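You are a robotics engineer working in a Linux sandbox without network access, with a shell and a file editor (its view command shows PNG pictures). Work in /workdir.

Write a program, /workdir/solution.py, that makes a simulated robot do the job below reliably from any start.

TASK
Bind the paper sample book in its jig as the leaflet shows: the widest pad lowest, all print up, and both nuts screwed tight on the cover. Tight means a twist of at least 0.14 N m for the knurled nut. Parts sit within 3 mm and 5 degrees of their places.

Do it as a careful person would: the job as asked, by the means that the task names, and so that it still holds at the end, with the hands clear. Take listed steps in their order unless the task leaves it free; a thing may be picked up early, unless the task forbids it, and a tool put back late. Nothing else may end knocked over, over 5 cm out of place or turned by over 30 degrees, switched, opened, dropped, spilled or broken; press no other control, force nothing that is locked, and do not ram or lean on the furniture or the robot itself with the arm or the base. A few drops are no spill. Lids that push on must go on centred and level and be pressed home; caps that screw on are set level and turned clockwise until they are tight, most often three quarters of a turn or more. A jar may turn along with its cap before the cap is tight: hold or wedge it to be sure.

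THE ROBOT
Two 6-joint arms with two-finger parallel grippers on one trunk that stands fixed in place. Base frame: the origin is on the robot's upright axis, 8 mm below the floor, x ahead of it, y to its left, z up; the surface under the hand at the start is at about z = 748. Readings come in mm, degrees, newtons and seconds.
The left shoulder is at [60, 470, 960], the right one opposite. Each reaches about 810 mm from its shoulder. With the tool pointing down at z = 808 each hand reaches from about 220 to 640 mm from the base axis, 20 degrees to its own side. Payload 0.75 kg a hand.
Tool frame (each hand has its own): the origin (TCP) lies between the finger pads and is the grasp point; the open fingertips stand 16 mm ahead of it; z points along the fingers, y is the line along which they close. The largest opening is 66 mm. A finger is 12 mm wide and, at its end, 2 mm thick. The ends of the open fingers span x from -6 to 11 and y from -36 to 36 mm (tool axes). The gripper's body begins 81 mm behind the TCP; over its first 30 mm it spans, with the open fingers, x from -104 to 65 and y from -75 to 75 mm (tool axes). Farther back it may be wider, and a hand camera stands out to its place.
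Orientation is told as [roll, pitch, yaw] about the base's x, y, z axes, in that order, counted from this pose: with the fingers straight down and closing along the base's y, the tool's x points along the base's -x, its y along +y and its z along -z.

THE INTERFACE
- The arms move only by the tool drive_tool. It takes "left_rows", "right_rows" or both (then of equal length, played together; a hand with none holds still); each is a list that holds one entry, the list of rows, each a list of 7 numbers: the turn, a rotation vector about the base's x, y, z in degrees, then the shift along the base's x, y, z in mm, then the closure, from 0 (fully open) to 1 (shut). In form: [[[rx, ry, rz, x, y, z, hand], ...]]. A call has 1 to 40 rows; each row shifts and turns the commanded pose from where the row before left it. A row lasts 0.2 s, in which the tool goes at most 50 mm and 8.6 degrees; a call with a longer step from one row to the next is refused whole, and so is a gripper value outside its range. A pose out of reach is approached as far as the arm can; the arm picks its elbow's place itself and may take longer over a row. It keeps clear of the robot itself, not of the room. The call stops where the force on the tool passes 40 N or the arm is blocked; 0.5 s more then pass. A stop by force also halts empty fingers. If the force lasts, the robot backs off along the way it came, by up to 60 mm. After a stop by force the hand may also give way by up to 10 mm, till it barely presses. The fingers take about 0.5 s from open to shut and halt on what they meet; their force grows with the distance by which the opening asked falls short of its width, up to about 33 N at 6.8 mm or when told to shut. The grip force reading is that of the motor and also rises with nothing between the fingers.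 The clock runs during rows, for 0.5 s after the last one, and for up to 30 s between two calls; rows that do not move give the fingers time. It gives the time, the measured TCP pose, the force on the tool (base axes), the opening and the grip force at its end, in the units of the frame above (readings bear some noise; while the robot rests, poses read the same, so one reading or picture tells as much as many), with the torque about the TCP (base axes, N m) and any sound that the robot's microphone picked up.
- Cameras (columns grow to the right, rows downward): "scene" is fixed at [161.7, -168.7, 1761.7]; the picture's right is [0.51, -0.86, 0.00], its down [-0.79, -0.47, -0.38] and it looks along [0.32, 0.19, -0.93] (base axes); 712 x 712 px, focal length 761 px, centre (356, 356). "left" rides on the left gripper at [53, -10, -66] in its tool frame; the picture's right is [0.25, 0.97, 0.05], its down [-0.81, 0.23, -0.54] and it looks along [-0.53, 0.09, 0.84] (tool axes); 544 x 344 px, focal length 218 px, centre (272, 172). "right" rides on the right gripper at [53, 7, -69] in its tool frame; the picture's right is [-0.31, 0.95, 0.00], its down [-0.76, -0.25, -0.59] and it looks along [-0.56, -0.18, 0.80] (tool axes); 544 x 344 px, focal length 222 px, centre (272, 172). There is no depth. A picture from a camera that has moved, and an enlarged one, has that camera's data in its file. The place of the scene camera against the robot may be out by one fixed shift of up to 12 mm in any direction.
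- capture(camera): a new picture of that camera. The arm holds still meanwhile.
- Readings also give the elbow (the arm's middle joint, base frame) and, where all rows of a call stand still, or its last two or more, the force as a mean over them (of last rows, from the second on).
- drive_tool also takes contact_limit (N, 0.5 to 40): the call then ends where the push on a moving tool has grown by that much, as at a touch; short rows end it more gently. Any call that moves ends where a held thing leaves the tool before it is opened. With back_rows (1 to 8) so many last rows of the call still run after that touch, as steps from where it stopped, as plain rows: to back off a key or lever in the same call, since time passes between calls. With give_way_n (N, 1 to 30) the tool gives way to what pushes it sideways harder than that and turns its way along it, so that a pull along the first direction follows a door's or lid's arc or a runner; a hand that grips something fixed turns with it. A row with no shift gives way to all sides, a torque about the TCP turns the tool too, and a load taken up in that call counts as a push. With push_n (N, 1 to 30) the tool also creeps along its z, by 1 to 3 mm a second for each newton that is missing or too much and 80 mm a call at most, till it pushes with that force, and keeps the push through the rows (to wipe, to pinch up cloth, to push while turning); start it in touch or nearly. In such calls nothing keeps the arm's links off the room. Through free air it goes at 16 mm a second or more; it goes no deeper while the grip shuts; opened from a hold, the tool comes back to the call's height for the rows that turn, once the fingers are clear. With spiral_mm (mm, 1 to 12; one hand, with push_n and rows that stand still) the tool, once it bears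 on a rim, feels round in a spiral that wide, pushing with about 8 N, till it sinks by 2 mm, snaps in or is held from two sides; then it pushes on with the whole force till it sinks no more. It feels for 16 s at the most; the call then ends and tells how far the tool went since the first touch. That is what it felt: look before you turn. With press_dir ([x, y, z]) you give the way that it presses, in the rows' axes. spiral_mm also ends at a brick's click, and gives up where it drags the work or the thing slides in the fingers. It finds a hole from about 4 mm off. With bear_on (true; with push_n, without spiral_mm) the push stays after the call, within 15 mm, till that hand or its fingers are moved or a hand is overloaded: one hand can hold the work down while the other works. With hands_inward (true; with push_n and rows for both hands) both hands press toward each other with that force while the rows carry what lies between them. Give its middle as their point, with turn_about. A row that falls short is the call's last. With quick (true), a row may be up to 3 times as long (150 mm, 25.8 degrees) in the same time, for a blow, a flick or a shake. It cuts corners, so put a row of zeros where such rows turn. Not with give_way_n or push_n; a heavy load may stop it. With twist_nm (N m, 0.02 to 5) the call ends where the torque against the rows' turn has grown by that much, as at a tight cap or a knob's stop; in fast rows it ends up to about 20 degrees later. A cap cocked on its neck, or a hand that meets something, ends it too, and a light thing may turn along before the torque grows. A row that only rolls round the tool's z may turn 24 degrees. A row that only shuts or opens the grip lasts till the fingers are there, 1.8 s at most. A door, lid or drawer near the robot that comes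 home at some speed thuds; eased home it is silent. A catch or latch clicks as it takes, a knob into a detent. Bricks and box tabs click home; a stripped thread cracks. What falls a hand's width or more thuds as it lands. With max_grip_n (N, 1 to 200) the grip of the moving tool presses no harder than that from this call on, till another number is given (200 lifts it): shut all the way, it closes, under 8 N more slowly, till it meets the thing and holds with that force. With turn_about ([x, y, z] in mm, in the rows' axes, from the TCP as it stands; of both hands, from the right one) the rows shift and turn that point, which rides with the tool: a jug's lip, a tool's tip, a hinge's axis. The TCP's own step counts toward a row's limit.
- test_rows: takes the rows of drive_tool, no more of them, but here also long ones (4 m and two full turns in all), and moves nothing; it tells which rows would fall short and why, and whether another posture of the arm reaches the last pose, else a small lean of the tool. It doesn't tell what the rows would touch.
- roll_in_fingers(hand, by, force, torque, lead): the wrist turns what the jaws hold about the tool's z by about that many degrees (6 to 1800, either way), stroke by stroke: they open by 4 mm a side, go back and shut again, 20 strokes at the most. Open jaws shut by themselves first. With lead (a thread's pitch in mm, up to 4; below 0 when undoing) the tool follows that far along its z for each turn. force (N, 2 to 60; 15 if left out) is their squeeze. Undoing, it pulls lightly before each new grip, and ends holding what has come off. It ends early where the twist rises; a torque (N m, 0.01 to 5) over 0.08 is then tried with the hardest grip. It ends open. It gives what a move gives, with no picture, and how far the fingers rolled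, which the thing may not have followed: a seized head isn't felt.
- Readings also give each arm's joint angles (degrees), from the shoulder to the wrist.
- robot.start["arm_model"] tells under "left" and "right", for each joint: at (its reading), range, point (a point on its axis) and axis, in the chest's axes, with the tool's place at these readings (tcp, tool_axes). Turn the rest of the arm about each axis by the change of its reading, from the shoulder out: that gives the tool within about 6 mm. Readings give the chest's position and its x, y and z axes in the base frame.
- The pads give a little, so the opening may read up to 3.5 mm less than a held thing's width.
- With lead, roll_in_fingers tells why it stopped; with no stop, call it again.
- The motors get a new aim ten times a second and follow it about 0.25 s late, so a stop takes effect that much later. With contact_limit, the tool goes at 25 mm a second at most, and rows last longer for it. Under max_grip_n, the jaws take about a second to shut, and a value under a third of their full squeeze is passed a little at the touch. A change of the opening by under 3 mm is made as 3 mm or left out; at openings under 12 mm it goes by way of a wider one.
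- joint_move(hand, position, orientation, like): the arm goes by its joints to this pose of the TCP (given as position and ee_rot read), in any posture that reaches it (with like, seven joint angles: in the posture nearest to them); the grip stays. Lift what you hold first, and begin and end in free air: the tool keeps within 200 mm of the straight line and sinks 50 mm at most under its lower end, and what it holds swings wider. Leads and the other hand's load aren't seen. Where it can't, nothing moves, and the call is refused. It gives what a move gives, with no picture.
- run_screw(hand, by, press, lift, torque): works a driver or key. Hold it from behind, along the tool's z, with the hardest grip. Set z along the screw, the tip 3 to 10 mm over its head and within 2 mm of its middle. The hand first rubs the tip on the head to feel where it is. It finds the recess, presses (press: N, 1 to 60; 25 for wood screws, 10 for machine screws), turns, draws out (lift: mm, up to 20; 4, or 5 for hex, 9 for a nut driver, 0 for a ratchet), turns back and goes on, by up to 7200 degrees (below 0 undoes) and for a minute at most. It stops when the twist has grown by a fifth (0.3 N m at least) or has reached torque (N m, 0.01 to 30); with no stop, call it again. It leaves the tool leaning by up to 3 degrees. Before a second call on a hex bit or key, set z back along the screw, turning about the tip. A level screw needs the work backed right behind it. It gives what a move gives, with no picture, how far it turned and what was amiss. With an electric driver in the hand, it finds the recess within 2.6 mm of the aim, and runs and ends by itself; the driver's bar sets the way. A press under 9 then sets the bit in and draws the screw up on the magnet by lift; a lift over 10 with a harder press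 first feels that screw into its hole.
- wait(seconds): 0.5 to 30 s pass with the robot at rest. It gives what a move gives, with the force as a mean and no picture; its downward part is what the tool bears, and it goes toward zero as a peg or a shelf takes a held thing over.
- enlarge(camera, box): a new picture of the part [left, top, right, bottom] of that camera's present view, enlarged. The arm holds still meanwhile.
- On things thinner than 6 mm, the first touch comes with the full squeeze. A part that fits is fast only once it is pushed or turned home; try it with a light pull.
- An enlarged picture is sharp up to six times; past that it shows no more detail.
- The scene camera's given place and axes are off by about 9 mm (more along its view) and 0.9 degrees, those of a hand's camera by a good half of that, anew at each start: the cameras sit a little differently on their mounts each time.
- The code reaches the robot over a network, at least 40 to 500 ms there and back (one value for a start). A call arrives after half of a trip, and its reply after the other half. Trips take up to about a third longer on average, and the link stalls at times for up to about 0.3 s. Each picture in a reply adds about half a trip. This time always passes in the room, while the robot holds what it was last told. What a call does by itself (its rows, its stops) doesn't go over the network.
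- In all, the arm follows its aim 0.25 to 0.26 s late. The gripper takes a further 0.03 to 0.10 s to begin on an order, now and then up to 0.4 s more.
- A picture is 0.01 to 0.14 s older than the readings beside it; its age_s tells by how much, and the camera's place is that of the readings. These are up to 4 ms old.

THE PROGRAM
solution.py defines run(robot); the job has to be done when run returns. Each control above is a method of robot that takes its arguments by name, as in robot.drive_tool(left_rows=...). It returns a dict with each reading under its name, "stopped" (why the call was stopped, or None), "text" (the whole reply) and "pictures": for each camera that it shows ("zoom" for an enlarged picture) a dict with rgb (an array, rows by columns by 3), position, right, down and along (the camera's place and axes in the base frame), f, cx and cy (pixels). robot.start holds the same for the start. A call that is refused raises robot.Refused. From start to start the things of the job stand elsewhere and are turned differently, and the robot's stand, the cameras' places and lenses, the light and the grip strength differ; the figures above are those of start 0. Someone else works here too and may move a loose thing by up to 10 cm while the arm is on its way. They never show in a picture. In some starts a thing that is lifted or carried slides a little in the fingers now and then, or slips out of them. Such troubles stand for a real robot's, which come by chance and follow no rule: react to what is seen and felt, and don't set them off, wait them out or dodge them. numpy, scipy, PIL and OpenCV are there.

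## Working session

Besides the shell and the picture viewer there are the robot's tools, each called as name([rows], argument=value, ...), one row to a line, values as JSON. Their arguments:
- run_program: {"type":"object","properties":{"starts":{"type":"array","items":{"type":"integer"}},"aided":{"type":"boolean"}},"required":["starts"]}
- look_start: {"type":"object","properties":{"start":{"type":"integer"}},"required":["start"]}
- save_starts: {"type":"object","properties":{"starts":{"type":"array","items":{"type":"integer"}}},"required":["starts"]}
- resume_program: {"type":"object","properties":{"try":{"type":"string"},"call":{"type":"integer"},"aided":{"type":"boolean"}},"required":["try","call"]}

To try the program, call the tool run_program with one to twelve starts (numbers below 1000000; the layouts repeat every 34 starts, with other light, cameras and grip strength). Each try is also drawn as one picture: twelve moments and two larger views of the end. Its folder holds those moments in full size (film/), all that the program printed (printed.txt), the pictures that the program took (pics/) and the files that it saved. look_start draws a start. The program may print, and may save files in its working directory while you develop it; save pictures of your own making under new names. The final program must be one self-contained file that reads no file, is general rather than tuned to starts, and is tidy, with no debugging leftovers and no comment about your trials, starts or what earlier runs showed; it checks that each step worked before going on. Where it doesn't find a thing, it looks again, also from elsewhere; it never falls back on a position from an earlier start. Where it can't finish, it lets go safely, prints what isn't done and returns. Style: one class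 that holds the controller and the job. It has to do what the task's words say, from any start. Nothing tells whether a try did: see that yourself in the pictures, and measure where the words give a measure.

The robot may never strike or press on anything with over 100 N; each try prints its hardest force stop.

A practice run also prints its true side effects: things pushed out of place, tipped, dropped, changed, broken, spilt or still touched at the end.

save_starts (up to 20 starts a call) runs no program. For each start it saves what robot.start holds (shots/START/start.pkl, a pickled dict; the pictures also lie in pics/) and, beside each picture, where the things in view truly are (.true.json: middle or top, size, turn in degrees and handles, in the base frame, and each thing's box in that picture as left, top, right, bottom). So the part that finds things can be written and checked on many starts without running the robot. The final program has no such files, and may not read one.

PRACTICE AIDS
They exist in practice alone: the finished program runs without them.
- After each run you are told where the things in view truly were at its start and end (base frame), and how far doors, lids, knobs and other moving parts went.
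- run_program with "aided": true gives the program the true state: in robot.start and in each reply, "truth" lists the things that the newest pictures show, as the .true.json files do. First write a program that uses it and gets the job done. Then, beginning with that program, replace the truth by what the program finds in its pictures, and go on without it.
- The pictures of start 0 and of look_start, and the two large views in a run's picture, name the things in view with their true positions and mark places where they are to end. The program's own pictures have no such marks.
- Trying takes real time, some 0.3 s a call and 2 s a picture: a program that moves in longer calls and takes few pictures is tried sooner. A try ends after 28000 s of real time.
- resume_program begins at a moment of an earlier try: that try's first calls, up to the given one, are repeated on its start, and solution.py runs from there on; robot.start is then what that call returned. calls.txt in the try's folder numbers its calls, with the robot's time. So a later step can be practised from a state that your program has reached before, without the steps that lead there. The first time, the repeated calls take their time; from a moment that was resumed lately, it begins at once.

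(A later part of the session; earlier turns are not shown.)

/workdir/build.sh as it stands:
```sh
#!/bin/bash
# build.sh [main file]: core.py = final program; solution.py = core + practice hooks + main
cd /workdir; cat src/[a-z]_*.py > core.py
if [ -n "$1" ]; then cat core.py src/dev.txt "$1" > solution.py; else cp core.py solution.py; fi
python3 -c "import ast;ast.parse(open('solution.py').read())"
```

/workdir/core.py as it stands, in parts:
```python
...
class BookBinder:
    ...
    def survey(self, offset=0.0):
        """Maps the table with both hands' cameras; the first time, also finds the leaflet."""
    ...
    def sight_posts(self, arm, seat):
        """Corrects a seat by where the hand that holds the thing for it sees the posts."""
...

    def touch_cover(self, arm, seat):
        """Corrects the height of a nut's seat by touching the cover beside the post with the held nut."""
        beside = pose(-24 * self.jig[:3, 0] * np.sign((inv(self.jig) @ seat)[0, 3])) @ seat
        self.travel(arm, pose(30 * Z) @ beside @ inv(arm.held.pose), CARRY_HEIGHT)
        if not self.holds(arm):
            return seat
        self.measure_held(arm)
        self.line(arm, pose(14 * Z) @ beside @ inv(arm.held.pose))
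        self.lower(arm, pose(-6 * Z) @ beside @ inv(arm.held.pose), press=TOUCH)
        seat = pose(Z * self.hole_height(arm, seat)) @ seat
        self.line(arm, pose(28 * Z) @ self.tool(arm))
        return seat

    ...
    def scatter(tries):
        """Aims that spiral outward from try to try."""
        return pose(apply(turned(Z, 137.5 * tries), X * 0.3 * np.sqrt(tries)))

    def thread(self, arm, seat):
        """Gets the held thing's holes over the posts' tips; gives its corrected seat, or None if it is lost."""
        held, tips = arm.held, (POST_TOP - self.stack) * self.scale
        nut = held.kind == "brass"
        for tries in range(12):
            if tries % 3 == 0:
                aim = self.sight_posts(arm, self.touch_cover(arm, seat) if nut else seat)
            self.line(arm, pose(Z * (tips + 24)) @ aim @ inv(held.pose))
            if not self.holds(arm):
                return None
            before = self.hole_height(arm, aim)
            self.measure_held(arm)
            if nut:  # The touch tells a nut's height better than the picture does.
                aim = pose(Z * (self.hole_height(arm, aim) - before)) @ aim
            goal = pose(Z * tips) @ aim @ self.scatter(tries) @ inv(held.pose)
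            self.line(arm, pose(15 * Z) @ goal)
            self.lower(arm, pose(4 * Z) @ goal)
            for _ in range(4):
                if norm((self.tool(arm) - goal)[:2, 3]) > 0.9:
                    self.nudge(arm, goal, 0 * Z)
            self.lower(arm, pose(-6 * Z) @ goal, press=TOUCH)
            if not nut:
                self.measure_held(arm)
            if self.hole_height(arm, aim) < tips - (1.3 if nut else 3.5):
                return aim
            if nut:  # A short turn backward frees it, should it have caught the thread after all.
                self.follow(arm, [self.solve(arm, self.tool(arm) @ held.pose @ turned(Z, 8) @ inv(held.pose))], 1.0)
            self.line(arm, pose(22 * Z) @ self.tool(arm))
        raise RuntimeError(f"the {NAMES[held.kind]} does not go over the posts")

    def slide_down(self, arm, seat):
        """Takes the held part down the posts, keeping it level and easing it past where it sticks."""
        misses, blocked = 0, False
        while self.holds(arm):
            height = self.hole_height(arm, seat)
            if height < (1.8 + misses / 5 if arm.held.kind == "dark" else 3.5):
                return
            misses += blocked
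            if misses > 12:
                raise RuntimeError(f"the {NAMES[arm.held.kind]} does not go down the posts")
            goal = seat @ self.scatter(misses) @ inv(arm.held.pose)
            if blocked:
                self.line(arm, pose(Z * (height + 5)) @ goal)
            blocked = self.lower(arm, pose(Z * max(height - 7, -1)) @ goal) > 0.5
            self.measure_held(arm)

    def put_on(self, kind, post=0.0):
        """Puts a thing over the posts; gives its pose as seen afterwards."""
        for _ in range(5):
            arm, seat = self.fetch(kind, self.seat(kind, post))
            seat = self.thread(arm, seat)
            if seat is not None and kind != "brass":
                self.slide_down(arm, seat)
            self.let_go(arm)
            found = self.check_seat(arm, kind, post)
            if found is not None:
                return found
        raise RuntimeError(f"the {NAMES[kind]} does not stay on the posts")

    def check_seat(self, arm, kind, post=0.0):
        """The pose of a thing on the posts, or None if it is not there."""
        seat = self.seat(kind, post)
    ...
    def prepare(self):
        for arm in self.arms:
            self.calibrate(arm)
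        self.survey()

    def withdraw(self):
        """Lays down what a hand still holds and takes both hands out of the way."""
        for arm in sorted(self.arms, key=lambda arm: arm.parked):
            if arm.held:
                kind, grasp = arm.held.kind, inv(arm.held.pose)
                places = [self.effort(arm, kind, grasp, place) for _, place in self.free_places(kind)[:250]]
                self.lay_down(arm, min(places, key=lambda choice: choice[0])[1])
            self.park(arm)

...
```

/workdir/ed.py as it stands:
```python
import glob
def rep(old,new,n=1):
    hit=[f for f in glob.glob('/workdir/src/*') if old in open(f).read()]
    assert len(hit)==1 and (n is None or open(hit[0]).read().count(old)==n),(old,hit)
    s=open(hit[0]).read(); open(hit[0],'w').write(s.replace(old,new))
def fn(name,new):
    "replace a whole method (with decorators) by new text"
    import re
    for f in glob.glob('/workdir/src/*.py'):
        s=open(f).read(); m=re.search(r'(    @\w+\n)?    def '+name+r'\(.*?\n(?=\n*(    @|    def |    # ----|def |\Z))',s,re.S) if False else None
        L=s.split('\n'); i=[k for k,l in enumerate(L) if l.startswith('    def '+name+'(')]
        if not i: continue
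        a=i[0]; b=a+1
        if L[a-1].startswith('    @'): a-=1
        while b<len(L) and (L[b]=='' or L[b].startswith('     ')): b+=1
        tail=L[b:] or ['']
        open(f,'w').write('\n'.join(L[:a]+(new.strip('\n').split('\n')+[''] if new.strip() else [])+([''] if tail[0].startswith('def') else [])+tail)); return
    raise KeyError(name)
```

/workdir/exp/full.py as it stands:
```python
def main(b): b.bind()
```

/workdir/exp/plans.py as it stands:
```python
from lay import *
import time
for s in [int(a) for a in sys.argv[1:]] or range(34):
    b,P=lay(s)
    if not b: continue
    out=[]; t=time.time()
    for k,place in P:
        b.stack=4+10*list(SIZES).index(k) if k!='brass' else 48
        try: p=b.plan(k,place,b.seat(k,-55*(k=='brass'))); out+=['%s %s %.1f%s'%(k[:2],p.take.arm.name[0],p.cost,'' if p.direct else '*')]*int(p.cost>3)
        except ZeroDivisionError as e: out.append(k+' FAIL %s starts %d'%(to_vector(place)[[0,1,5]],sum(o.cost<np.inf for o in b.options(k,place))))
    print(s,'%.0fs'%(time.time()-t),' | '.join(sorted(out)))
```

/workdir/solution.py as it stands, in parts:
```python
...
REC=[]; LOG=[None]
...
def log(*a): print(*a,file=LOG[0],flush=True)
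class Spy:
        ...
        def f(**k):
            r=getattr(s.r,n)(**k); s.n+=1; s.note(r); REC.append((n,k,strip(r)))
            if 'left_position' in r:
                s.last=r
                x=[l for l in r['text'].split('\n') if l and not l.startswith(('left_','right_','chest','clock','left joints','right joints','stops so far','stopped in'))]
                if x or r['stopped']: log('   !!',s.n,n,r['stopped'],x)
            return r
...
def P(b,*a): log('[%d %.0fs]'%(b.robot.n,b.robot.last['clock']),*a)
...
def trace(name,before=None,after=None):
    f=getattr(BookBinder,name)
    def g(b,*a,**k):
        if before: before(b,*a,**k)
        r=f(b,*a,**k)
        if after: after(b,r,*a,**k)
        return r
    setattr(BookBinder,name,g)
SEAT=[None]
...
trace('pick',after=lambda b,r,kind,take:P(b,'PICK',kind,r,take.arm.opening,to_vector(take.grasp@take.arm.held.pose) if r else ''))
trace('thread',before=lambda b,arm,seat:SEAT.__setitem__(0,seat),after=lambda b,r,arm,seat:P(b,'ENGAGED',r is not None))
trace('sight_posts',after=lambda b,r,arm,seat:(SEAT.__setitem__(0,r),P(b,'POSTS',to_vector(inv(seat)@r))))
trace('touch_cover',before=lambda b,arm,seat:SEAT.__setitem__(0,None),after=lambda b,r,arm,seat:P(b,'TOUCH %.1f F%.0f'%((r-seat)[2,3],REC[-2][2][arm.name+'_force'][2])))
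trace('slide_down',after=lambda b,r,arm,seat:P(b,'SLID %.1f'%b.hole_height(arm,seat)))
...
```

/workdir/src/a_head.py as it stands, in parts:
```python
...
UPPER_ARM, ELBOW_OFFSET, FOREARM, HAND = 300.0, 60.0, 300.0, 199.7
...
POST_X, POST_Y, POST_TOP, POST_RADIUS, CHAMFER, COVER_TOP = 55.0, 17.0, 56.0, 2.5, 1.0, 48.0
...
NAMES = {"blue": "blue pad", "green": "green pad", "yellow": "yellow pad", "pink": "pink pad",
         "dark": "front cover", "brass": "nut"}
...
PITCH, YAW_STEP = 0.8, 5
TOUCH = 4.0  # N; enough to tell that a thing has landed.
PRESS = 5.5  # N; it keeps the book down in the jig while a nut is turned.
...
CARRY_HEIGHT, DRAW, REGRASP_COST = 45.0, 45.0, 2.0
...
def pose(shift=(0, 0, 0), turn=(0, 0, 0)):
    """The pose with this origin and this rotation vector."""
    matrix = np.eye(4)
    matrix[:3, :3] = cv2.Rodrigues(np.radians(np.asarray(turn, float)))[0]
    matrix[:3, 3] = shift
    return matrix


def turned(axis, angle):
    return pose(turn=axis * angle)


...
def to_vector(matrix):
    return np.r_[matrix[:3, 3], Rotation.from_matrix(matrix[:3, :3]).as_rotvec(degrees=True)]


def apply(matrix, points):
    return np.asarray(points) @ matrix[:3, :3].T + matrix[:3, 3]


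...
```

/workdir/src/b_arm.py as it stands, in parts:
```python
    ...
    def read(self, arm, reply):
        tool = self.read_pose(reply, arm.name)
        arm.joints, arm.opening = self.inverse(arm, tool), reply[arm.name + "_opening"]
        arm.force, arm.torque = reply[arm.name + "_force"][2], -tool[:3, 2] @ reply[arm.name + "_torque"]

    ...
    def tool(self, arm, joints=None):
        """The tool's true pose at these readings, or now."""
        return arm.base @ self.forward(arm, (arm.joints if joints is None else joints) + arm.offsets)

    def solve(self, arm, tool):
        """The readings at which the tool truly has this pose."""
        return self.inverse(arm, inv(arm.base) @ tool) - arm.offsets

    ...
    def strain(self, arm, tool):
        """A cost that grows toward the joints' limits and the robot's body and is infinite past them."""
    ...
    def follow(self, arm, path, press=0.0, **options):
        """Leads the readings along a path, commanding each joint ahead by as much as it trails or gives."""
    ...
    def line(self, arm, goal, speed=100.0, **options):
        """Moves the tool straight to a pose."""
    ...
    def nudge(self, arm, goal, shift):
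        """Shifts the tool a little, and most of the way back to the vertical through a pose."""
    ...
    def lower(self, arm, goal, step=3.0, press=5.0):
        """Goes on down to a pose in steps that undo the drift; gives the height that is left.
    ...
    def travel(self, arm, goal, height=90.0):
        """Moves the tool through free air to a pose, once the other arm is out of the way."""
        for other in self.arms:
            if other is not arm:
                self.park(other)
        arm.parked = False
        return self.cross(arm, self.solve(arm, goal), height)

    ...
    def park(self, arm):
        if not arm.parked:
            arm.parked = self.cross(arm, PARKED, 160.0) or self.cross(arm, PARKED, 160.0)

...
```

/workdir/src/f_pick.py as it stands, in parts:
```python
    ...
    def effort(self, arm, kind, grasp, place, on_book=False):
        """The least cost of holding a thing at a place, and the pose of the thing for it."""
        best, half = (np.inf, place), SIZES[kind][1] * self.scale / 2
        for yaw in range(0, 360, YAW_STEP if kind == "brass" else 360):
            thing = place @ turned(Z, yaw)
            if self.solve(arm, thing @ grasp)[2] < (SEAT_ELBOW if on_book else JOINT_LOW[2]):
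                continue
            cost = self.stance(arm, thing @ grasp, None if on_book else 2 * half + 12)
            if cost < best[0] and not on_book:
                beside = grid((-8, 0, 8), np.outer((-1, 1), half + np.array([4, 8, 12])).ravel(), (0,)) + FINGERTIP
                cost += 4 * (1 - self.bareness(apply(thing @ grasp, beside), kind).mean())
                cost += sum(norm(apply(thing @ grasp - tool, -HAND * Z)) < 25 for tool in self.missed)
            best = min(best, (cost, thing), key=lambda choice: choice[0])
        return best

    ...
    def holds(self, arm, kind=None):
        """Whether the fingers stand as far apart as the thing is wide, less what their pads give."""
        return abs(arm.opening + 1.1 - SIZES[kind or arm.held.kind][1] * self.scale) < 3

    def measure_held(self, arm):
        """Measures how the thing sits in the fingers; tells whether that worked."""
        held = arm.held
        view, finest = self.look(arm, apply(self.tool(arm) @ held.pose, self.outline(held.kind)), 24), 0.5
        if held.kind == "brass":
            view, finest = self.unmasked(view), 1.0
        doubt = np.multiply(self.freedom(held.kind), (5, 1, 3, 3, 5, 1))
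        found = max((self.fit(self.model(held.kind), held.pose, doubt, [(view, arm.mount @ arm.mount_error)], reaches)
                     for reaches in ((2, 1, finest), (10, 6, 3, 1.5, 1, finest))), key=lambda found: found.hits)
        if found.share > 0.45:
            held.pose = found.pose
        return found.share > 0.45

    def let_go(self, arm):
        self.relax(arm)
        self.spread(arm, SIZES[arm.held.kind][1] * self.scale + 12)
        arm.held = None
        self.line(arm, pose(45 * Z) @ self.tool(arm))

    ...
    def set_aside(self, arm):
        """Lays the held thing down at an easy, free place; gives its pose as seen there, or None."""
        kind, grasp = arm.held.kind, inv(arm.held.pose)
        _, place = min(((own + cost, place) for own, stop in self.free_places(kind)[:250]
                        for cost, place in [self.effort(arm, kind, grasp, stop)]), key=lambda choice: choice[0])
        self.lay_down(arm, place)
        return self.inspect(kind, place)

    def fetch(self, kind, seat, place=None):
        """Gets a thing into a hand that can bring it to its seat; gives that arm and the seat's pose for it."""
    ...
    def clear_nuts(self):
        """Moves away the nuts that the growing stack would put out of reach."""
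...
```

```bash
cd /workdir; cat > /tmp/e3.py <<'E'
from ed import *
rep('''                cost += sum(norm(apply(thing @ grasp - tool, -HAND * Z)) < 25 for tool in self.missed)
''','''            cost += sum(norm(apply(thing @ grasp - tool, -HAND * Z)) < 25 for tool in self.missed)
''')
rep('''    def measure_held(self, arm):
        """Measures how the thing sits in the fingers; tells whether that worked."""''','''    def measure_held(self, arm, slack=0.0):
        """Measures how the thing sits in the fingers, ignoring a change within the slack; tells whether that worked."""''')
rep('''        if found.share > 0.45:
            held.pose''','''        if found.share > 0.45 and norm(to_vector(inv(held.pose) @ found.pose) / (1, 1, 1, 3, 3, 3)) > slack:
            held.pose''')
fn('touch_cover','''    def grip_serves(self, arm, seat, slack=0.0):
        """Whether the hand still holds its thing, which may have slid, so that it can bring it to a seat."""
        if not self.holds(arm):
            return False
        self.measure_held(arm, slack)
        return self.strain(arm, seat @ inv(arm.held.pose)) < np.inf

    def touch_cover(self, arm, seat):
        """Corrects the height of a nut's seat by touching the cover with the held nut; None if it cannot."""
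        beside = pose(-24 * self.jig[:3, 0] * np.sign((inv(self.jig) @ seat)[0, 3])) @ seat
        self.travel(arm, pose(30 * Z) @ beside @ inv(arm.held.pose), CARRY_HEIGHT)
        if not self.grip_serves(arm, beside):
            return None
        self.line(arm, pose(14 * Z) @ beside @ inv(arm.held.pose))
        self.lower(arm, pose(-6 * Z) @ beside @ inv(arm.held.pose), press=TOUCH)
        seat = pose(Z * self.hole_height(arm, seat)) @ seat if self.grip_serves(arm, seat, NUT_SLACK) else None
        self.line(arm, pose(28 * Z) @ self.tool(arm))
        return seat
''')
fn('hole_height','''    def hole_offsets(self, arm, seat):
        """How far the held thing's holes are from their places in a seat."""
        holes = self.holes(arm.held.kind)
        return apply(inv(seat) @ self.tool(arm) @ arm.held.pose, holes) - holes

    def hole_height(self, arm, seat):
        return self.hole_offsets(arm, seat)[:, 2].max()

    def threaded(self, arm, seat):
        """Whether the posts are in the held thing's holes."""
        depth = (POST_TOP - self.stack) * self.scale - self.hole_height(arm, seat)
        return (self.holds(arm) and depth > (1.3 if arm.held.kind == "brass" else 3.5)
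                and norm(self.hole_offsets(arm, seat)[:, :2], axis=1).max() < 6)
''')
fn('thread','''    def thread(self, arm, seat):
        """Puts the held thing over the posts, and a part down onto the stack; tells whether that worked."""
        held, tips = arm.held, (POST_TOP - self.stack) * self.scale
        nut = held.kind == "brass"
        for tries in range(12):
            if tries % 3 == 0:
                aim = self.touch_cover(arm, seat) if nut else seat
                if aim is None:
                    return False
                aim = self.sight_posts(arm, aim)
            self.line(arm, pose(Z * (tips + 24)) @ aim @ inv(held.pose))
            if not self.grip_serves(arm, aim, NUT_SLACK * nut):
                return False
            goal = pose(Z * tips) @ aim @ self.scatter(tries) @ inv(held.pose)
            self.line(arm, pose(15 * Z) @ goal)
            self.lower(arm, pose(4 * Z) @ goal)
            for _ in range(4):
                if norm((self.tool(arm) - goal)[:2, 3]) > 0.9:
                    self.nudge(arm, goal, 0 * Z)
            self.lower(arm, pose(-6 * Z) @ goal, press=TOUCH)
            self.measure_held(arm, NUT_SLACK * nut)
            if not nut:
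                self.slide_down(arm, aim)
            elif not self.threaded(arm, aim):  # Turning backward helps a nut on, and keeps the thread from catching it.
                self.follow(arm, [self.solve(arm, self.tool(arm) @ held.pose @ turned(Z, 8) @ inv(held.pose))], 1.0)
            if self.threaded(arm, aim):
                return True
            if nut:
                self.line(arm, self.tool(arm) @ held.pose @ pose(4 * Z, 16 * Z) @ inv(held.pose))
            self.line(arm, pose(22 * Z) @ self.tool(arm))
        return False
''')
fn('slide_down','''    def slide_down(self, arm, seat):
        """Takes the held part down the posts, keeping it level and easing it past where it sticks."""
        misses, blocked = 0, False
        for _ in range(40):
            height, enough = self.hole_height(arm, seat), 1.8 if arm.held.kind == "dark" else 3.5
            if height < min(enough + misses / 5, 3.5) or not self.threaded(arm, seat):
                return
            misses += blocked
            goal = seat @ self.scatter(misses) @ inv(arm.held.pose)
            if blocked:
                self.line(arm, pose(Z * (height + 5)) @ goal)
            blocked = self.lower(arm, pose(Z * max(height - 7, -1)) @ goal) > 0.5
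            self.measure_held(arm)
''')
fn('put_on','''    def put_on(self, kind, post=0.0):
        """Puts a thing over the posts; gives its pose as seen afterwards."""
        place = None
        for _ in range(7):
            arm, seat = self.fetch(kind, self.seat(kind, post), place)
            if self.thread(arm, seat) or not self.holds(arm):
                self.let_go(arm)
                found, place = self.check_seat(arm, kind, post), None
                if found is not None:
                    return found
            else:
                self.missed.append(seat @ inv(arm.held.pose))
                place = self.set_aside(arm)
        raise RuntimeError(f"the {NAMES[kind]} does not go onto the posts")
''')
rep('''TOUCH = 4.0''','''NUT_SLACK = 2.0  # Short of a slide by more than this, a touch tells a held nut's height better than a picture does.
TOUCH = 4.0''')
fn('withdraw','''    def withdraw(self):
        """Lays down what a hand still holds and takes both hands out of the way."""
        for arm in sorted(self.arms, key=lambda arm: arm.parked):
            if arm.held:
                self.set_aside(arm)
        for arm in self.arms:
            self.park(arm)
''')
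rep('''        self.survey()

    def withdraw''','''        self.survey()
        self.clear_nuts()

    def withdraw''')
E
PYTHONPATH=$PYTHONPATH:/workdir python3 /tmp/e3.py; sed -i "s/P(b,'ENGAGED',r is not None)/P(b,'ENGAGED',r)/; s/trace('touch_cover',before=lambda b,arm,seat:SEAT.__setitem__(0,None),after=lambda b,r,arm,seat:P(b,/trace('touch_cover',before=lambda b,arm,seat:SEAT.__setitem__(0,None),after=lambda b,r,arm,seat:r is None or P(b,/" src/dev.txt; cat >> src/dev.txt <<'E'
trace('set_aside',before=lambda b,arm:(SEAT.__setitem__(0,None),P(b,'ASIDE',arm.held.kind)))
trace('slide_down',before=lambda b,arm,seat:P(b,'SLIDING'))
E
./build.sh exp/full.py; cat summ.py
```

```text
"""summ.py NNN : one line of events per run"""
import sys,glob,re
for d in sorted(glob.glob('/workdir/runs/%s_*'%sys.argv[1]),key=lambda d:int(d.split('start')[1])):
    try: L=open(d+'/log.txt').read().split('\n')
    except OSError: print(d,'no log'); continue
    o=[]; n0=0; turns=0; bad=0; pk=[]
    for l in L:
        m=re.match(r'\[(\d+) (\d+)s\] +(\w+)(.*)',l)
        if '!!' in l: o.append('!!'+l.split()[1])
        if 'Error' in l: o.append(l[:60])
        if not m: continue
        n,w,r=int(m[1]),m[3],m[4].split()
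        if w=='PLAN': o.append('| '+r[0][:2]+' '+re.search(r'(left|right) lean (\S+)',l).expand(r'\1')[0]+re.search(r'lean (\S+)',l)[1]+('' if 'direct' in l else '*'))
        if w=='PICK':
            n0=n
            if r[1]=='False': o.append('MISS@%d'%n)
        if w=='ENGAGED': o.append('e%d'%(n-n0)+('' if r[0]=='True' else 'LOST')); n0=n
        if w=='DRAWN': o.append('DRAWN@%d'%n)
        if w=='SLID': o.append('s%d'%(n-n0))
        if w=='POST' and r[0]=='None': o.append('np')
        if w=='SEAT' and r[1]=='None': o.append('NOSEAT@%d'%n)
        if w=='survey' and len(o): o.append('SURVEY@%d'%n)
        if w=='TURN':
            turns+=1; T=[int(x) for x in l.split(' T ')[1].split('|')[0].split()] if ' T ' in l else []; bad+=not T; pk+=T
        if w=='FASTENED': o.append('t%d/%d pk%d OK'%(turns,bad,sorted(pk)[-3])); turns=bad=0; pk=[]
    print(d.split('start')[1],*o,*(['t%d/%d'%(turns,bad)] if turns else []),L[-2][:14])
```

```bash
cd /workdir; python3 - <<'E'
s=open('summ.py').read()
s=s.replace("""        if w=='ENGAGED': o.append('e%d'%(n-n0)+('' if r[0]=='True' else 'LOST')); n0=n""","""        if w=='SLIDING' or w=='ENGAGED' and n>n0: o.append('e%d'%(n-n0)); n0=n
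        if w=='ENGAGED' and r[0]!='True': o.append('LOST@%d'%n)
        if w in('ASIDE','FLIP','TAMP','RESEAT'): o.append('%s@%d'%(w,n))""").replace("o.append('s%d'%(n-n0))","o.append('s%d'%(n-n0)); n0=n").replace("        if w=='POST' and r[0]=='None': o.append('np')\n","")
open('summ.py','w').write(s)
E
sed -i 's/int(p.cost>3)/int(p.cost>3.3)/' exp/plans.py; export PYTHONPATH=$PYTHONPATH:exp OMP_NUM_THREADS=1; (python3 exp/plans.py $(seq 0 16) > /tmp/p1 &  python3 exp/plans.py $(seq 17 33) > /tmp/p2; wait); cat /tmp/p1 /tmp/p2 | tr '\n' ';'
```

```text
0 4s ye l 3.6;1 7s ;2 9s ;3 6s ;4 6s ;5 8s ;6 3s ;7 11s ;9 5s bl l inf;10 5s ;11 4s br r 4.6;12 6s ;13 6s ;14 12s da r 3.7*;15 7s pi l inf;16 4s ;17 3s ;18 5s ;19 5s ;20 8s ;21 5s br r 3.5;22 9s ;23 5s ;24 11s ;25 4s br l inf;26 4s br r 4.8;27 4s gr l inf;28 3s br l 3.4 | br r 3.8;29 4s ye l inf;30 10s br l inf | pi r 3.7*;31 6s ;32 5s ;33 8s ;
```

run_program(starts=[20,22,23,25,42,30,9,1,28,16,27,29], aided=true)

```text
start 20: the program ran to its end; ended at 956 s after 586 calls; force stops 0; side effects: sb nut1 is still touched; picture: runs/041_start20/film.png
truly, at the start (base frame, mm): sample pad middle [468.0, -277.0, 750.0], turned -168.0 degrees; sample pad middle [442.0, 217.0, 760.0], turned 146.0 degrees; sample pad middle [639.0, 238.0, 750.0], turned 161.0 degrees; sample pad middle [404.0, -431.0, 750.0], turned -14.0 degrees; front cover middle [551.0, 66.0, 756.0], turned -90.0 degrees; knurled nut middle [330.0, -32.0, 752.0], turned -24.0 degrees; knurled nut middle [381.0, -28.0, 752.0], turned -54.0 degrees; paper rest middle [372.0, -267.0, 752.0], turned -97.0 degrees; back board middle [452.0, -49.0, 779.0], turned -97.0 degrees; paper rest middle [466.0, 181.0, 752.0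], turned -102.0 degrees; leaflet middle [692.0, -129.0, 889.0], turned -96.0 degrees
truly, at the end (base frame, mm): sample pad middle [452.0, -50.0, 762.0], turned -97.0 degrees; sample pad middle [456.0, -50.0, 771.0], turned -97.0 degrees; sample pad middle [458.0, -51.0, 780.0], turned -97.0 degrees; sample pad middle [461.0, -51.0, 790.0], turned -97.0 degrees; front cover middle [463.0, -51.0, 798.0], turned -96.0 degrees; knurled nut middle [330.0, -32.0, 752.0], turned -24.0 degrees; knurled nut middle [473.0, -24.0, 835.0], turned -36.0 degrees; back board middle [452.0, -50.0, 779.0], turned -97.0 degrees; paper rest middle [466.0, 181.0, 752.0], turned -102.0 degrees; leaflet middle [693.0, -130.0, 889.0], turned -96.0 degrees; paper rest middle [372.0, -267.0, 752.0], turned -97.0 degrees; rocket fin middle [357.0, 631.0, 773.0], turned -111.0 degrees; rocket fin middle [403.0, 614.0, 773.0], turned -111.0 degrees; rocket fin middle [448.0, 596.0, 773.0], turned -111.0 degrees; fin holder middle [425.0, 605.0, 752.0], turned -111.0 degrees; rocket fin middle [494.0, 578.0, 773.0], turned -111.0 degrees
EXC KeyError('right_force')

start 22: the program ran to its end; ended at 762 s after 521 calls; force stops 0; side effects: sb nut0 is still touched; picture: runs/041_start22/film.png
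truly, at the start (base frame, mm): sample pad middle [564.0, -291.0, 759.0], turned -41.0 degrees; sample pad middle [356.0, 352.0, 760.0], turned 79.0 degrees; sample pad middle [546.0, 277.0, 760.0], turned -104.0 degrees; sample pad middle [331.0, -37.0, 747.0], turned 99.0 degrees; front cover middle [458.0, 302.0, 754.0], turned -88.0 degrees; knurled nut middle [327.0, 151.0, 749.0], turned 125.0 degrees; knurled nut middle [382.0, -59.0, 749.0], turned -41.0 degrees; paper rest middle [526.0, -199.0, 749.0], turned -126.0 degrees; back board middle [454.0, 59.0, 776.0], turned -94.0 degrees; paper rest middle [459.0, 327.0, 749.0], turned -113.0 degrees; dinosaur skull middle [351.0, -513.0, 774.0], turned -113.0 degrees
truly, at the end (base frame, mm): sample pad middle [454.0, 60.0, 758.0], turned -94.0 degrees; sample pad middle [457.0, 60.0, 767.0], turned -94.0 degrees; sample pad middle [459.0, 60.0, 777.0], turned -94.0 degrees; sample pad middle [462.0, 59.0, 786.0], turned -94.0 degrees; front cover middle [466.0, 58.0, 793.0], turned -94.0 degrees; knurled nut middle [472.0, 84.0, 827.0], turned 48.0 degrees; knurled nut middle [382.0, -59.0, 749.0], turned -41.0 degrees; back board middle [454.0, 60.0, 776.0], turned -94.0 degrees; leaflet middle [719.0, 123.0, 871.0], turned -94.0 degrees; paper rest middle [459.0, 327.0, 749.0], turned -113.0 degrees; paper rest middle [525.0, -200.0, 749.0], turned -126.0 degrees; neck frill middle [395.0, -576.0, 792.0], turned -113.0 degrees; dinosaur skull middle [351.0, -513.0, 774.0], turned -113.0 degrees; small leg frame middle [455.0, -601.0, 808.0], turned -113.0 degrees; large leg frame middle [515.0, -627.0, 814.0], turned -113.0 degrees; horn piece middle [291.0, -674.0, 773.0], turned -94.0 degrees
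EXC KeyError('left_force')

start 23: the program ran to its end; ended at 1787 s after 1215 calls; force stops 0; side effects: sb nut1 is still touched; picture: runs/041_start23/film.png
truly, at the start (base frame, mm): sample pad middle [371.0, -169.0, 752.0], turned 3.0 degrees; sample pad middle [332.0, 324.0, 760.0], turned 126.0 degrees; sample pad middle [353.0, 51.0, 749.0], turned -51.0 degrees; sample pad middle [556.0, -152.0, 749.0], turned -109.0 degrees; front cover middle [412.0, 392.0, 757.0], turned 129.0 degrees; knurled nut middle [319.0, -18.0, 751.0], turned -114.0 degrees; knurled nut middle [585.0, 135.0, 751.0], turned -121.0 degrees; paper rest middle [422.0, 334.0, 750.0], turned -71.0 degrees; back board middle [468.0, 37.0, 778.0], turned -87.0 degrees; paper rest middle [412.0, -195.0, 750.0], turned -91.0 degrees
truly, at the end (base frame, mm): sample pad middle [467.0, 37.0, 760.0], turned -87.0 degrees; sample pad middle [471.0, 38.0, 770.0], turned -87.0 degrees; sample pad middle [473.0, 38.0, 779.0], turned -87.0 degrees; sample pad middle [476.0, 38.0, 788.0], turned -87.0 degrees; front cover middle [478.0, 37.0, 795.0], turned -87.0 degrees; knurled nut middle [319.0, -18.0, 751.0], turned -114.0 degrees; knurled nut middle [479.0, 65.0, 828.0], turned 162.0 degrees; back board middle [467.0, 37.0, 778.0], turned -87.0 degrees; leaflet middle [721.0, 51.0, 887.0], turned -87.0 degrees; paper rest middle [422.0, 334.0, 750.0], turned -71.0 degrees; paper rest middle [412.0, -195.0, 750.0], turned -91.0 degrees; dinosaur skull middle [426.0, -658.0, 776.0], turned -47.0 degrees; small leg frame middle [548.0, -599.0, 809.0], turned -47.0 degrees; neck frill middle [501.0, -643.0, 794.0], turned -47.0 degrees; large leg frame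 middle [595.0, -554.0, 815.0], turned -47.0 degrees; leg holder middle [525.0, -621.0, 753.0], turned -47.0 degrees
EXC KeyError('left_force')

start 25: the program ran to its end; ended at 839 s after 567 calls; force stops 0; side effects: sb nut1 is still touched; picture: runs/041_start25/film.png
truly, at the start (base frame, mm): sample pad middle [450.0, -162.0, 757.0], turned 8.0 degrees; sample pad middle [472.0, 278.0, 759.0], turned -150.0 degrees; sample pad middle [353.0, 8.0, 747.0], turned -53.0 degrees; sample pad middle [590.0, -309.0, 747.0], turned 134.0 degrees; front cover middle [303.0, 237.0, 744.0], turned -98.0 degrees; knurled nut middle [536.0, -25.0, 749.0], turned 170.0 degrees; knurled nut middle [561.0, 85.0, 749.0], turned 159.0 degrees; paper rest middle [488.0, 252.0, 748.0], turned -116.0 degrees; back board middle [466.0, -23.0, 776.0], turned -92.0 degrees; paper rest middle [407.0, -293.0, 748.0], turned -132.0 degrees; leaflet middle [720.0, -34.0, 867.0], turned -92.0 degrees
truly, at the end (base frame, mm): sample pad middle [466.0, -24.0, 758.0], turned -92.0 degrees; sample pad middle [469.0, -23.0, 768.0], turned -92.0 degrees; sample pad middle [472.0, -24.0, 777.0], turned -92.0 degrees; sample pad middle [474.0, -24.0, 786.0], turned -92.0 degrees; front cover middle [478.0, -25.0, 793.0], turned -93.0 degrees; knurled nut middle [478.0, -377.0, 749.0], turned 42.0 degrees; knurled nut middle [484.0, 1.0, 828.0], turned 148.0 degrees; back board middle [466.0, -24.0, 776.0], turned -92.0 degrees; leaflet middle [720.0, -34.0, 867.0], turned -92.0 degrees; paper rest middle [488.0, 252.0, 748.0], turned -116.0 degrees; paper rest middle [407.0, -293.0, 748.0], turned -132.0 degrees; small leg frame middle [437.0, -648.0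, 802.0], turned -75.0 degrees; neck frill middle [379.0, -662.0, 788.0], turned -75.0 degrees; dinosaur skull middle [313.0, -641.0, 771.0], turned -75.0 degrees; large leg frame middle [494.0, -633.0, 807.0], turned -75.0 degrees; leg holder middle [408.0, -655.0, 750.0], turned -75.0 degrees
EXC KeyError('left_force')

start 42: the program ran to its end; ended at 810 s after 575 calls; force stops 0; side effects: sb nut1 is still touched; picture: runs/041_start42/film.png
truly, at the start (base frame, mm): 
truly, at the end (base frame, mm): 
EXC KeyError('left_force')

start 30: the program ran to its end; ended at 1008 s after 686 calls; force stops 0; side effects: sb nut0 is still touched; picture: runs/041_start30/film.png
truly, at the start (base frame, mm): sample pad middle [408.0, -199.0, 757.0], turned -147.0 degrees; sample pad middle [438.0, 207.0, 754.0], turned 118.0 degrees; sample pad middle [589.0, 273.0, 747.0], turned -8.0 degrees; sample pad middle [694.0, -337.0, 745.0], turned -27.0 degrees; front cover middle [430.0, -21.0, 742.0], turned 108.0 degrees; knurled nut middle [605.0, -70.0, 746.0], turned 167.0 degrees; knurled nut middle [540.0, -182.0, 746.0], turned -30.0 degrees; paper rest middle [431.0, -272.0, 746.0], turned -105.0 degrees; back board middle [542.0, -24.0, 774.0], turned -96.0 degrees; paper rest middle [515.0, 268.0, 745.0], turned -100.0 degrees
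truly, at the end (base frame, mm): sample pad middle [543.0, -24.0, 756.0], turned -96.0 degrees; sample pad middle [546.0, -25.0, 766.0], turned -95.0 degrees; sample pad middle [549.0, -25.0, 775.0], turned -96.0 degrees; sample pad middle [552.0, -24.0, 785.0], turned -96.0 degrees; front cover middle [555.0, -25.0, 792.0], turned -96.0 degrees; knurled nut middle [562.0, 3.0, 828.0], turned -130.0 degrees; knurled nut middle [540.0, -182.0, 746.0], turned -30.0 degrees; back board middle [543.0, -24.0, 774.0], turned -96.0 degrees; leaflet middle [798.0, -42.0, 869.0], turned -94.0 degrees; paper rest middle [515.0, 268.0, 745.0], turned -100.0 degrees; paper rest middle [431.0, -272.0, 746.0], turned -105.0 degrees; dinosaur skull middle [380.0, -587.0, 770.0], turned -99.0 degrees; neck frill middle [434.0, -635.0, 787.0], turned -99.0 degrees; small leg frame middle [495.0, -645.0, 802.0], turned -99.0 degrees; horn piece middle [363.0, -688.0, 775.0], turned -99.0 degrees; large leg frame middle [555.0, -655.0, 807.0], turned -99.0 degrees
EXC KeyError('left_force')

start 9: the program ran to its end; ended at 837 s after 453 calls; force stops 0; side effects: sb nut1 is still touched; picture: runs/041_start9/film.png
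truly, at the start (base frame, mm): sample pad middle [676.0, -300.0, 741.0], turned 126.0 degrees; sample pad middle [542.0, 193.0, 750.0], turned -111.0 degrees; sample pad middle [322.0, 82.0, 741.0], turned 79.0 degrees; sample pad middle [407.0, -144.0, 753.0], turned 82.0 degrees; front cover middle [477.0, 368.0, 749.0], turned 47.0 degrees; knurled nut middle [540.0, -82.0, 742.0], turned 132.0 degrees; knurled nut middle [343.0, -125.0, 742.0], turned -158.0 degrees; back board middle [455.0, 34.0, 770.0], turned -87.0 degrees; paper rest middle [421.0, -214.0, 742.0], turned -72.0 degrees; paper rest middle [460.0, 313.0, 741.0], turned -122.0 degrees; leaflet middle [708.0, 47.0, 869.0], turned -87.0 degrees
truly, at the end (base frame, mm): sample pad middle [454.0, 34.0, 752.0], turned -87.0 degrees; sample pad middle [458.0, 34.0, 762.0], turned -87.0 degrees; sample pad middle [460.0, 34.0, 771.0], turned -87.0 degrees; sample pad middle [463.0, 33.0, 781.0], turned -87.0 degrees; front cover middle [466.0, 34.0, 788.0], turned -87.0 degrees; knurled nut middle [540.0, -82.0, 742.0], turned 132.0 degrees; knurled nut middle [470.0, 67.0, 820.0], turned -175.0 degrees; back board middle [454.0, 34.0, 770.0], turned -87.0 degrees; leaflet middle [708.0, 47.0, 869.0], turned -87.0 degrees; paper rest middle [456.0, 315.0, 741.0], turned -124.0 degrees; paper rest middle [421.0, -214.0, 742.0], turned -72.0 degrees; dinosaur skull middle [396.0, -587.0, 764.0], turned -85.0 degrees; neck frill middle [457.0, -619.0, 780.0], turned -85.0 degrees; small leg frame middle [515.0, -614.0, 794.0], turned -85.0 degrees; horn piece middle [404.0, -683.0, 769.0], turned -85.0 degrees; large leg frame middle [573.0, -609.0, 800.0], turned -85.0 degrees
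EXC KeyError('left_force')

start 1: the program ran to its end; ended at 978 s after 742 calls; force stops 0; side effects: sb nut0 is still touched; picture: runs/041_start1/film.png
truly, at the start (base frame, mm): sample pad middle [332.0, -96.0, 740.0], turned 32.0 degrees; sample pad middle [327.0, 98.0, 748.0], turned 97.0 degrees; sample pad middle [545.0, 198.0, 753.0], turned 77.0 degrees; sample pad middle [519.0, -370.0, 740.0], turned 107.0 degrees; front cover middle [598.0, 215.0, 737.0], turned -91.0 degrees; knurled nut middle [520.0, -120.0, 742.0], turned 36.0 degrees; knurled nut middle [599.0, -284.0, 742.0], turned 79.0 degrees; back board middle [458.0, -42.0, 769.0], turned -92.0 degrees; paper rest middle [447.0, 204.0, 742.0], turned -92.0 degrees; paper rest middle [383.0, -284.0, 741.0], turned -92.0 degrees
truly, at the end (base frame, mm): sample pad middle [458.0, -43.0, 751.0], turned -92.0 degrees; sample pad middle [461.0, -43.0, 761.0], turned -92.0 degrees; sample pad middle [464.0, -43.0, 770.0], turned -92.0 degrees; sample pad middle [466.0, -43.0, 779.0], turned -92.0 degrees; front cover middle [469.0, -43.0, 786.0], turned -92.0 degrees; knurled nut middle [476.0, -15.0, 821.0], turned -153.0 degrees; knurled nut middle [599.0, -284.0, 742.0], turned 79.0 degrees; back board middle [458.0, -42.0, 769.0], turned -92.0 degrees; paper rest middle [447.0, 204.0, 742.0], turned -92.0 degrees; leaflet middle [722.0, -11.0, 868.0], turned -92.0 degrees; paper rest middle [383.0, -284.0, 741.0], turned -92.0 degrees
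EXC KeyError('right_force')

start 28: the program ran to its end; ended at 790 s after 465 calls; force stops 0; side effects: sb nut1 is still touched; picture: runs/041_start28/film.png
truly, at the start (base frame, mm): sample pad middle [385.0, -240.0, 758.0], turned 124.0 degrees; sample pad middle [348.0, -34.0, 746.0], turned -75.0 degrees; sample pad middle [318.0, 158.0, 756.0], turned -87.0 degrees; sample pad middle [584.0, -380.0, 746.0], turned -89.0 degrees; front cover middle [491.0, 221.0, 756.0], turned -38.0 degrees; knurled nut middle [714.0, -249.0, 748.0], turned 166.0 degrees; knurled nut middle [575.0, 2.0, 748.0], turned 125.0 degrees; paper rest middle [444.0, 247.0, 748.0], turned -88.0 degrees; back board middle [469.0, 15.0, 776.0], turned -89.0 degrees; paper rest middle [431.0, -234.0, 747.0], turned -87.0 degrees; leaflet middle [723.0, 22.0, 879.0], turned -90.0 degrees
truly, at the end (base frame, mm): sample pad middle [469.0, 14.0, 758.0], turned -89.0 degrees; sample pad middle [473.0, 14.0, 767.0], turned -89.0 degrees; sample pad middle [475.0, 15.0, 777.0], turned -89.0 degrees; sample pad middle [478.0, 14.0, 787.0], turned -89.0 degrees; front cover middle [481.0, 14.0, 793.0], turned -89.0 degrees; knurled nut middle [484.0, 42.0, 828.0], turned -58.0 degrees; back board middle [469.0, 14.0, 776.0], turned -89.0 degrees; paper rest middle [444.0, 247.0, 748.0], turned -88.0 degrees; leaflet middle [723.0, 22.0, 879.0], turned -90.0 degrees; paper rest middle [431.0, -234.0, 747.0], turned -86.0 degrees; dinosaur skull middle [405.0, -602.0, 773.0], turned -124.0 degrees; horn piece middle [346.0, -691.0, 778.0], turned -124.0 degrees; neck frill middle [436.0, -672.0, 791.0], turned -124.0 degrees; small leg frame middle [490.0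, -707.0, 806.0], turned -124.0 degrees; leg holder middle [463.0, -689.0, 750.0], turned -124.0 degrees; large leg frame middle [543.0, -743.0, 812.0], turned -124.0 degrees
EXC KeyError('left_force')

start 16: the program ran to its end; ended at 714 s after 468 calls; force stops 0; side effects: sb nut0 is still touched; picture: runs/041_start16/film.png
truly, at the start (base frame, mm): sample pad middle [616.0, -315.0, 743.0], turned 116.0 degrees; sample pad middle [361.0, 104.0, 751.0], turned 108.0 degrees; sample pad middle [556.0, 311.0, 750.0], turned -67.0 degrees; sample pad middle [376.0, -82.0, 743.0], turned 131.0 degrees; front cover middle [455.0, 267.0, 750.0], turned -62.0 degrees; knurled nut middle [590.0, -56.0, 745.0], turned -92.0 degrees; knurled nut middle [525.0, -354.0, 745.0], turned 124.0 degrees; paper rest middle [423.0, 219.0, 744.0], turned -81.0 degrees; back board middle [491.0, -1.0, 774.0], turned -85.0 degrees; paper rest middle [446.0, -251.0, 744.0], turned -85.0 degrees
truly, at the end (base frame, mm): sample pad middle [490.0, 0.0, 755.0], turned -85.0 degrees; sample pad middle [493.0, 0.0, 765.0], turned -85.0 degrees; sample pad middle [496.0, 0.0, 775.0], turned -85.0 degrees; sample pad middle [498.0, 0.0, 785.0], turned -85.0 degrees; front cover middle [502.0, 1.0, 792.0], turned -85.0 degrees; knurled nut middle [504.0, 32.0, 826.0], turned -97.0 degrees; knurled nut middle [525.0, -354.0, 745.0], turned 124.0 degrees; back board middle [490.0, 0.0, 774.0], turned -85.0 degrees; paper rest middle [422.0, 219.0, 744.0], turned -80.0 degrees; leaflet middle [743.0, 20.0, 873.0], turned -85.0 degrees; paper rest middle [446.0, -251.0, 744.0], turned -85.0 degrees; rocket fin middle [288.0, 656.0, 765.0], turned -87.0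 degrees; rocket fin middle [239.0, 653.0, 765.0], turned -87.0 degrees; rocket fin middle [190.0, 651.0, 765.0], turned -87.0 degrees; fin holder middle [214.0, 652.0, 744.0], turned -87.0 degrees
EXC KeyError('right_force')

start 27: the program ran to its end; ended at 868 s after 488 calls; force stops 0; side effects: sb nut0 is still touched; picture: runs/041_start27/film.png
truly, at the start (base frame, mm): sample pad middle [333.0, -390.0, 754.0], turned 161.0 degrees; sample pad middle [632.0, 185.0, 741.0], turned -111.0 degrees; sample pad middle [517.0, -211.0, 741.0], turned -92.0 degrees; sample pad middle [496.0, -417.0, 741.0], turned -99.0 degrees; front cover middle [391.0, 226.0, 744.0], turned 137.0 degrees; knurled nut middle [299.0, -97.0, 742.0], turned -37.0 degrees; knurled nut middle [533.0, -81.0, 742.0], turned 162.0 degrees; paper rest middle [336.0, -336.0, 742.0], turned 81.0 degrees; paper rest middle [414.0, 110.0, 742.0], turned -94.0 degrees; back board middle [428.0, -84.0, 770.0], turned -95.0 degrees; large leg frame middle [458.0, -646.0, 804.0], turned -45.0 degrees; leaflet middle [676.0, -129.0, 864.0], turned -96.0 degrees; small leg frame middle [414.0, -690.0, 799.0], turned -45.0 degrees
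truly, at the end (base frame, mm): sample pad middle [428.0, -84.0, 752.0], turned -95.0 degrees; sample pad middle [432.0, -83.0, 761.0], turned -95.0 degrees; sample pad middle [435.0, -84.0, 771.0], turned -95.0 degrees; sample pad middle [437.0, -84.0, 780.0], turned -95.0 degrees; front cover middle [440.0, -84.0, 787.0], turned -95.0 degrees; knurled nut middle [449.0, -57.0, 820.0], turned -118.0 degrees; knurled nut middle [278.0, -229.0, 742.0], turned -42.0 degrees; back board middle [429.0, -84.0, 770.0], turned -95.0 degrees; paper rest middle [414.0, 110.0, 742.0], turned -94.0 degrees; leaflet middle [676.0, -129.0, 864.0], turned -96.0 degrees; paper rest middle [336.0, -336.0, 742.0], turned 81.0 degrees
EXC KeyError('right_force')

start 29: the program ran to its end; ended at 678 s after 466 calls; force stops 0; side effects: sb nut1 is still touched; picture: runs/041_start29/film.png
truly, at the start (base frame, mm): sample pad middle [478.0, -275.0, 764.0], turned -66.0 degrees; sample pad middle [377.0, 312.0, 764.0], turned -103.0 degrees; sample pad middle [578.0, 159.0, 765.0], turned -112.0 degrees; sample pad middle [341.0, -63.0, 752.0], turned -12.0 degrees; front cover middle [482.0, 224.0, 762.0], turned -89.0 degrees; knurled nut middle [581.0, -171.0, 754.0], turned 19.0 degrees; knurled nut middle [525.0, -157.0, 754.0], turned 58.0 degrees; paper rest middle [417.0, -245.0, 753.0], turned -98.0 degrees; back board middle [492.0, -7.0, 783.0], turned -93.0 degrees; paper rest middle [473.0, 246.0, 754.0], turned -100.0 degrees
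truly, at the end (base frame, mm): sample pad middle [493.0, -8.0, 764.0], turned -93.0 degrees; sample pad middle [496.0, -8.0, 774.0], turned -93.0 degrees; sample pad middle [498.0, -7.0, 784.0], turned -93.0 degrees; sample pad middle [501.0, -8.0, 794.0], turned -93.0 degrees; front cover middle [505.0, -7.0, 801.0], turned -93.0 degrees; knurled nut middle [511.0, 22.0, 838.0], turned -1.0 degrees; back board middle [493.0, -7.0, 783.0], turned -93.0 degrees; leaflet middle [729.0, 3.0, 874.0], turned -94.0 degrees; paper rest middle [473.0, 246.0, 754.0], turned -100.0 degrees; paper rest middle [417.0, -246.0, 753.0], turned -98.0 degrees
EXC KeyError('right_force')
```

```bash
cd /workdir; python3 - <<'E'
s=open('src/dev.txt').read()
s=s.replace("P(b,'TOUCH %.1f F%.0f'%((r-seat)[2,3],REC[-2][2][arm.name+'_force'][2]))","P(b,'TOUCH %.1f'%(r-seat)[2,3])")
s=s.replace("""        if before: before(b,*a,**k)
        r=f(b,*a,**k)
        if after: after(b,r,*a,**k)
""","""        if before: safe(before,b,*a,**k)
        r=f(b,*a,**k)
        if after: safe(after,b,r,*a,**k)
""").replace("def trace(name","""def safe(f,*a,**k):
    try: f(*a,**k)
    except Exception as e: log('HookError',repr(e))
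def trace(name""").replace("traceback.extract_stack(limit=5)] else","traceback.extract_stack(limit=6)] else").replace("who=[f.name for f in traceback.extract_stack(limit=5)]\n","who=[f.name for f in traceback.extract_stack(limit=6)]\n")
open('src/dev.txt','w').write(s)
E
./build.sh exp/full.py; python3 summ.py 041 | sed 's/KeyError.*force.//'
```

```text
1 | br r10 ASIDE@100 | bl r10 e16 s27 | gr l25 e18 s15 | ye l25 e15 s302 | pi r15 e19 s15 | da l30 e14 s8 | br r22  [742 978s] end
9 | bl l-35 DRAWN@104 | bl r20 e14 s23 | gr l-35 DRAWN@192 | gr l15 e19 s19 | ye l15 e19 s10 | pi r20 e15 s7 | da l30 e17 s11 | br l30  [453 837s] end
16 | br r35 ASIDE@101 | bl r25 e16 s39 | gr l15 e17 s15 | ye l20 MISS@266 | ye l25 e17 s21 | pi r30 e16 s6 | da l25 e14 s7 | br r32  [468 714s] end
20 | bl r10 e17 s20 | gr l10* | gr l25 e15 s18 | ye l-15* !!258 | ye l15* | ye l30 e17 s17 | pi r15 e14 s11 | da l35 !!425 MISS@428 | da l40 !!450 e5 LOST@453 NOSEAT@462 | da l-35 DRAWN@490 | da l30 e14 s23 | br r20  [586 956s] end
22 | bl r20* | bl r25 e18 s25 | gr l10 e20 s53 | ye l15 !!303 MISS@306 | ye l10 e17 s27 | pi l0 e17 s9 | da l15 e16 s4 | br l12 MISS@488 | br l10  [521 762s] end
23 | bl r25 e15 s0 e12 s22 | gr l15 e16 s15 | ye l-10 e17 s13 | pi r30 e14 s9 | da l25 e19 s261 e14 s140 e15 s377 | br l20  [1215 1786s] e
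25 | br r25 ASIDE@101 | bl r20 e15 s21 | gr l25 e16 s53 NOSEAT@277 SURVEY@298 | gr r15 e16 s16 | ye r20 e18 s9 | pi r20 e18 s10 | da l30 e16 s0 e13 s4 | br l22  [567 838s] end
27 | br r20 ASIDE@101 | bl r0 e17 s23 | gr l-35 DRAWN@208 | gr l25 e15 s15 | ye r10 e16 s35 | pi r5 e15 s6 | da l30 e16 s12 | br r15  [488 868s] end
28 | br l35 ASIDE@100 | bl r20 e15 s23 | gr l15 e15 s0 e13 s19 | ye l15 e14 s11 | pi r-25 e15 s9 | da l20 e16 s12 | br l15 MISS@430 | br l12  [465 790s] end
29 | bl r30 e15 s19 | gr l25 e14 s14 | ye l-35 DRAWN@223 | ye l25 e18 s10 | pi r25 e14 s16 | da l30 e18 s46 | br r32  [466 678s] end
30 | br r40 ASIDE@103 | bl r10* | bl r30 e16 s19 | gr l10* !!227 | gr l10* | gr r30 !!277 MISS@280 | gr r35 e18 s15 | ye l0* !!362 MISS@365 | ye l5* | ye r25 e18 s20 | pi r25* | pi r30 e15 s16 | da r5* | da r30 e15 s0 e11 s27 | br l30  [686 1008s] en
42 | br l30 ASIDE@100 | bl r10* | bl r30 e17 s19 | gr l15 e18 s29 | ye l10 e16 s12 | pi l10 e15 s8 | da l20 e14 s0 e14 s0 e12 s0 e18 s0 e15 s57 | br l15  [575 810s] end
```

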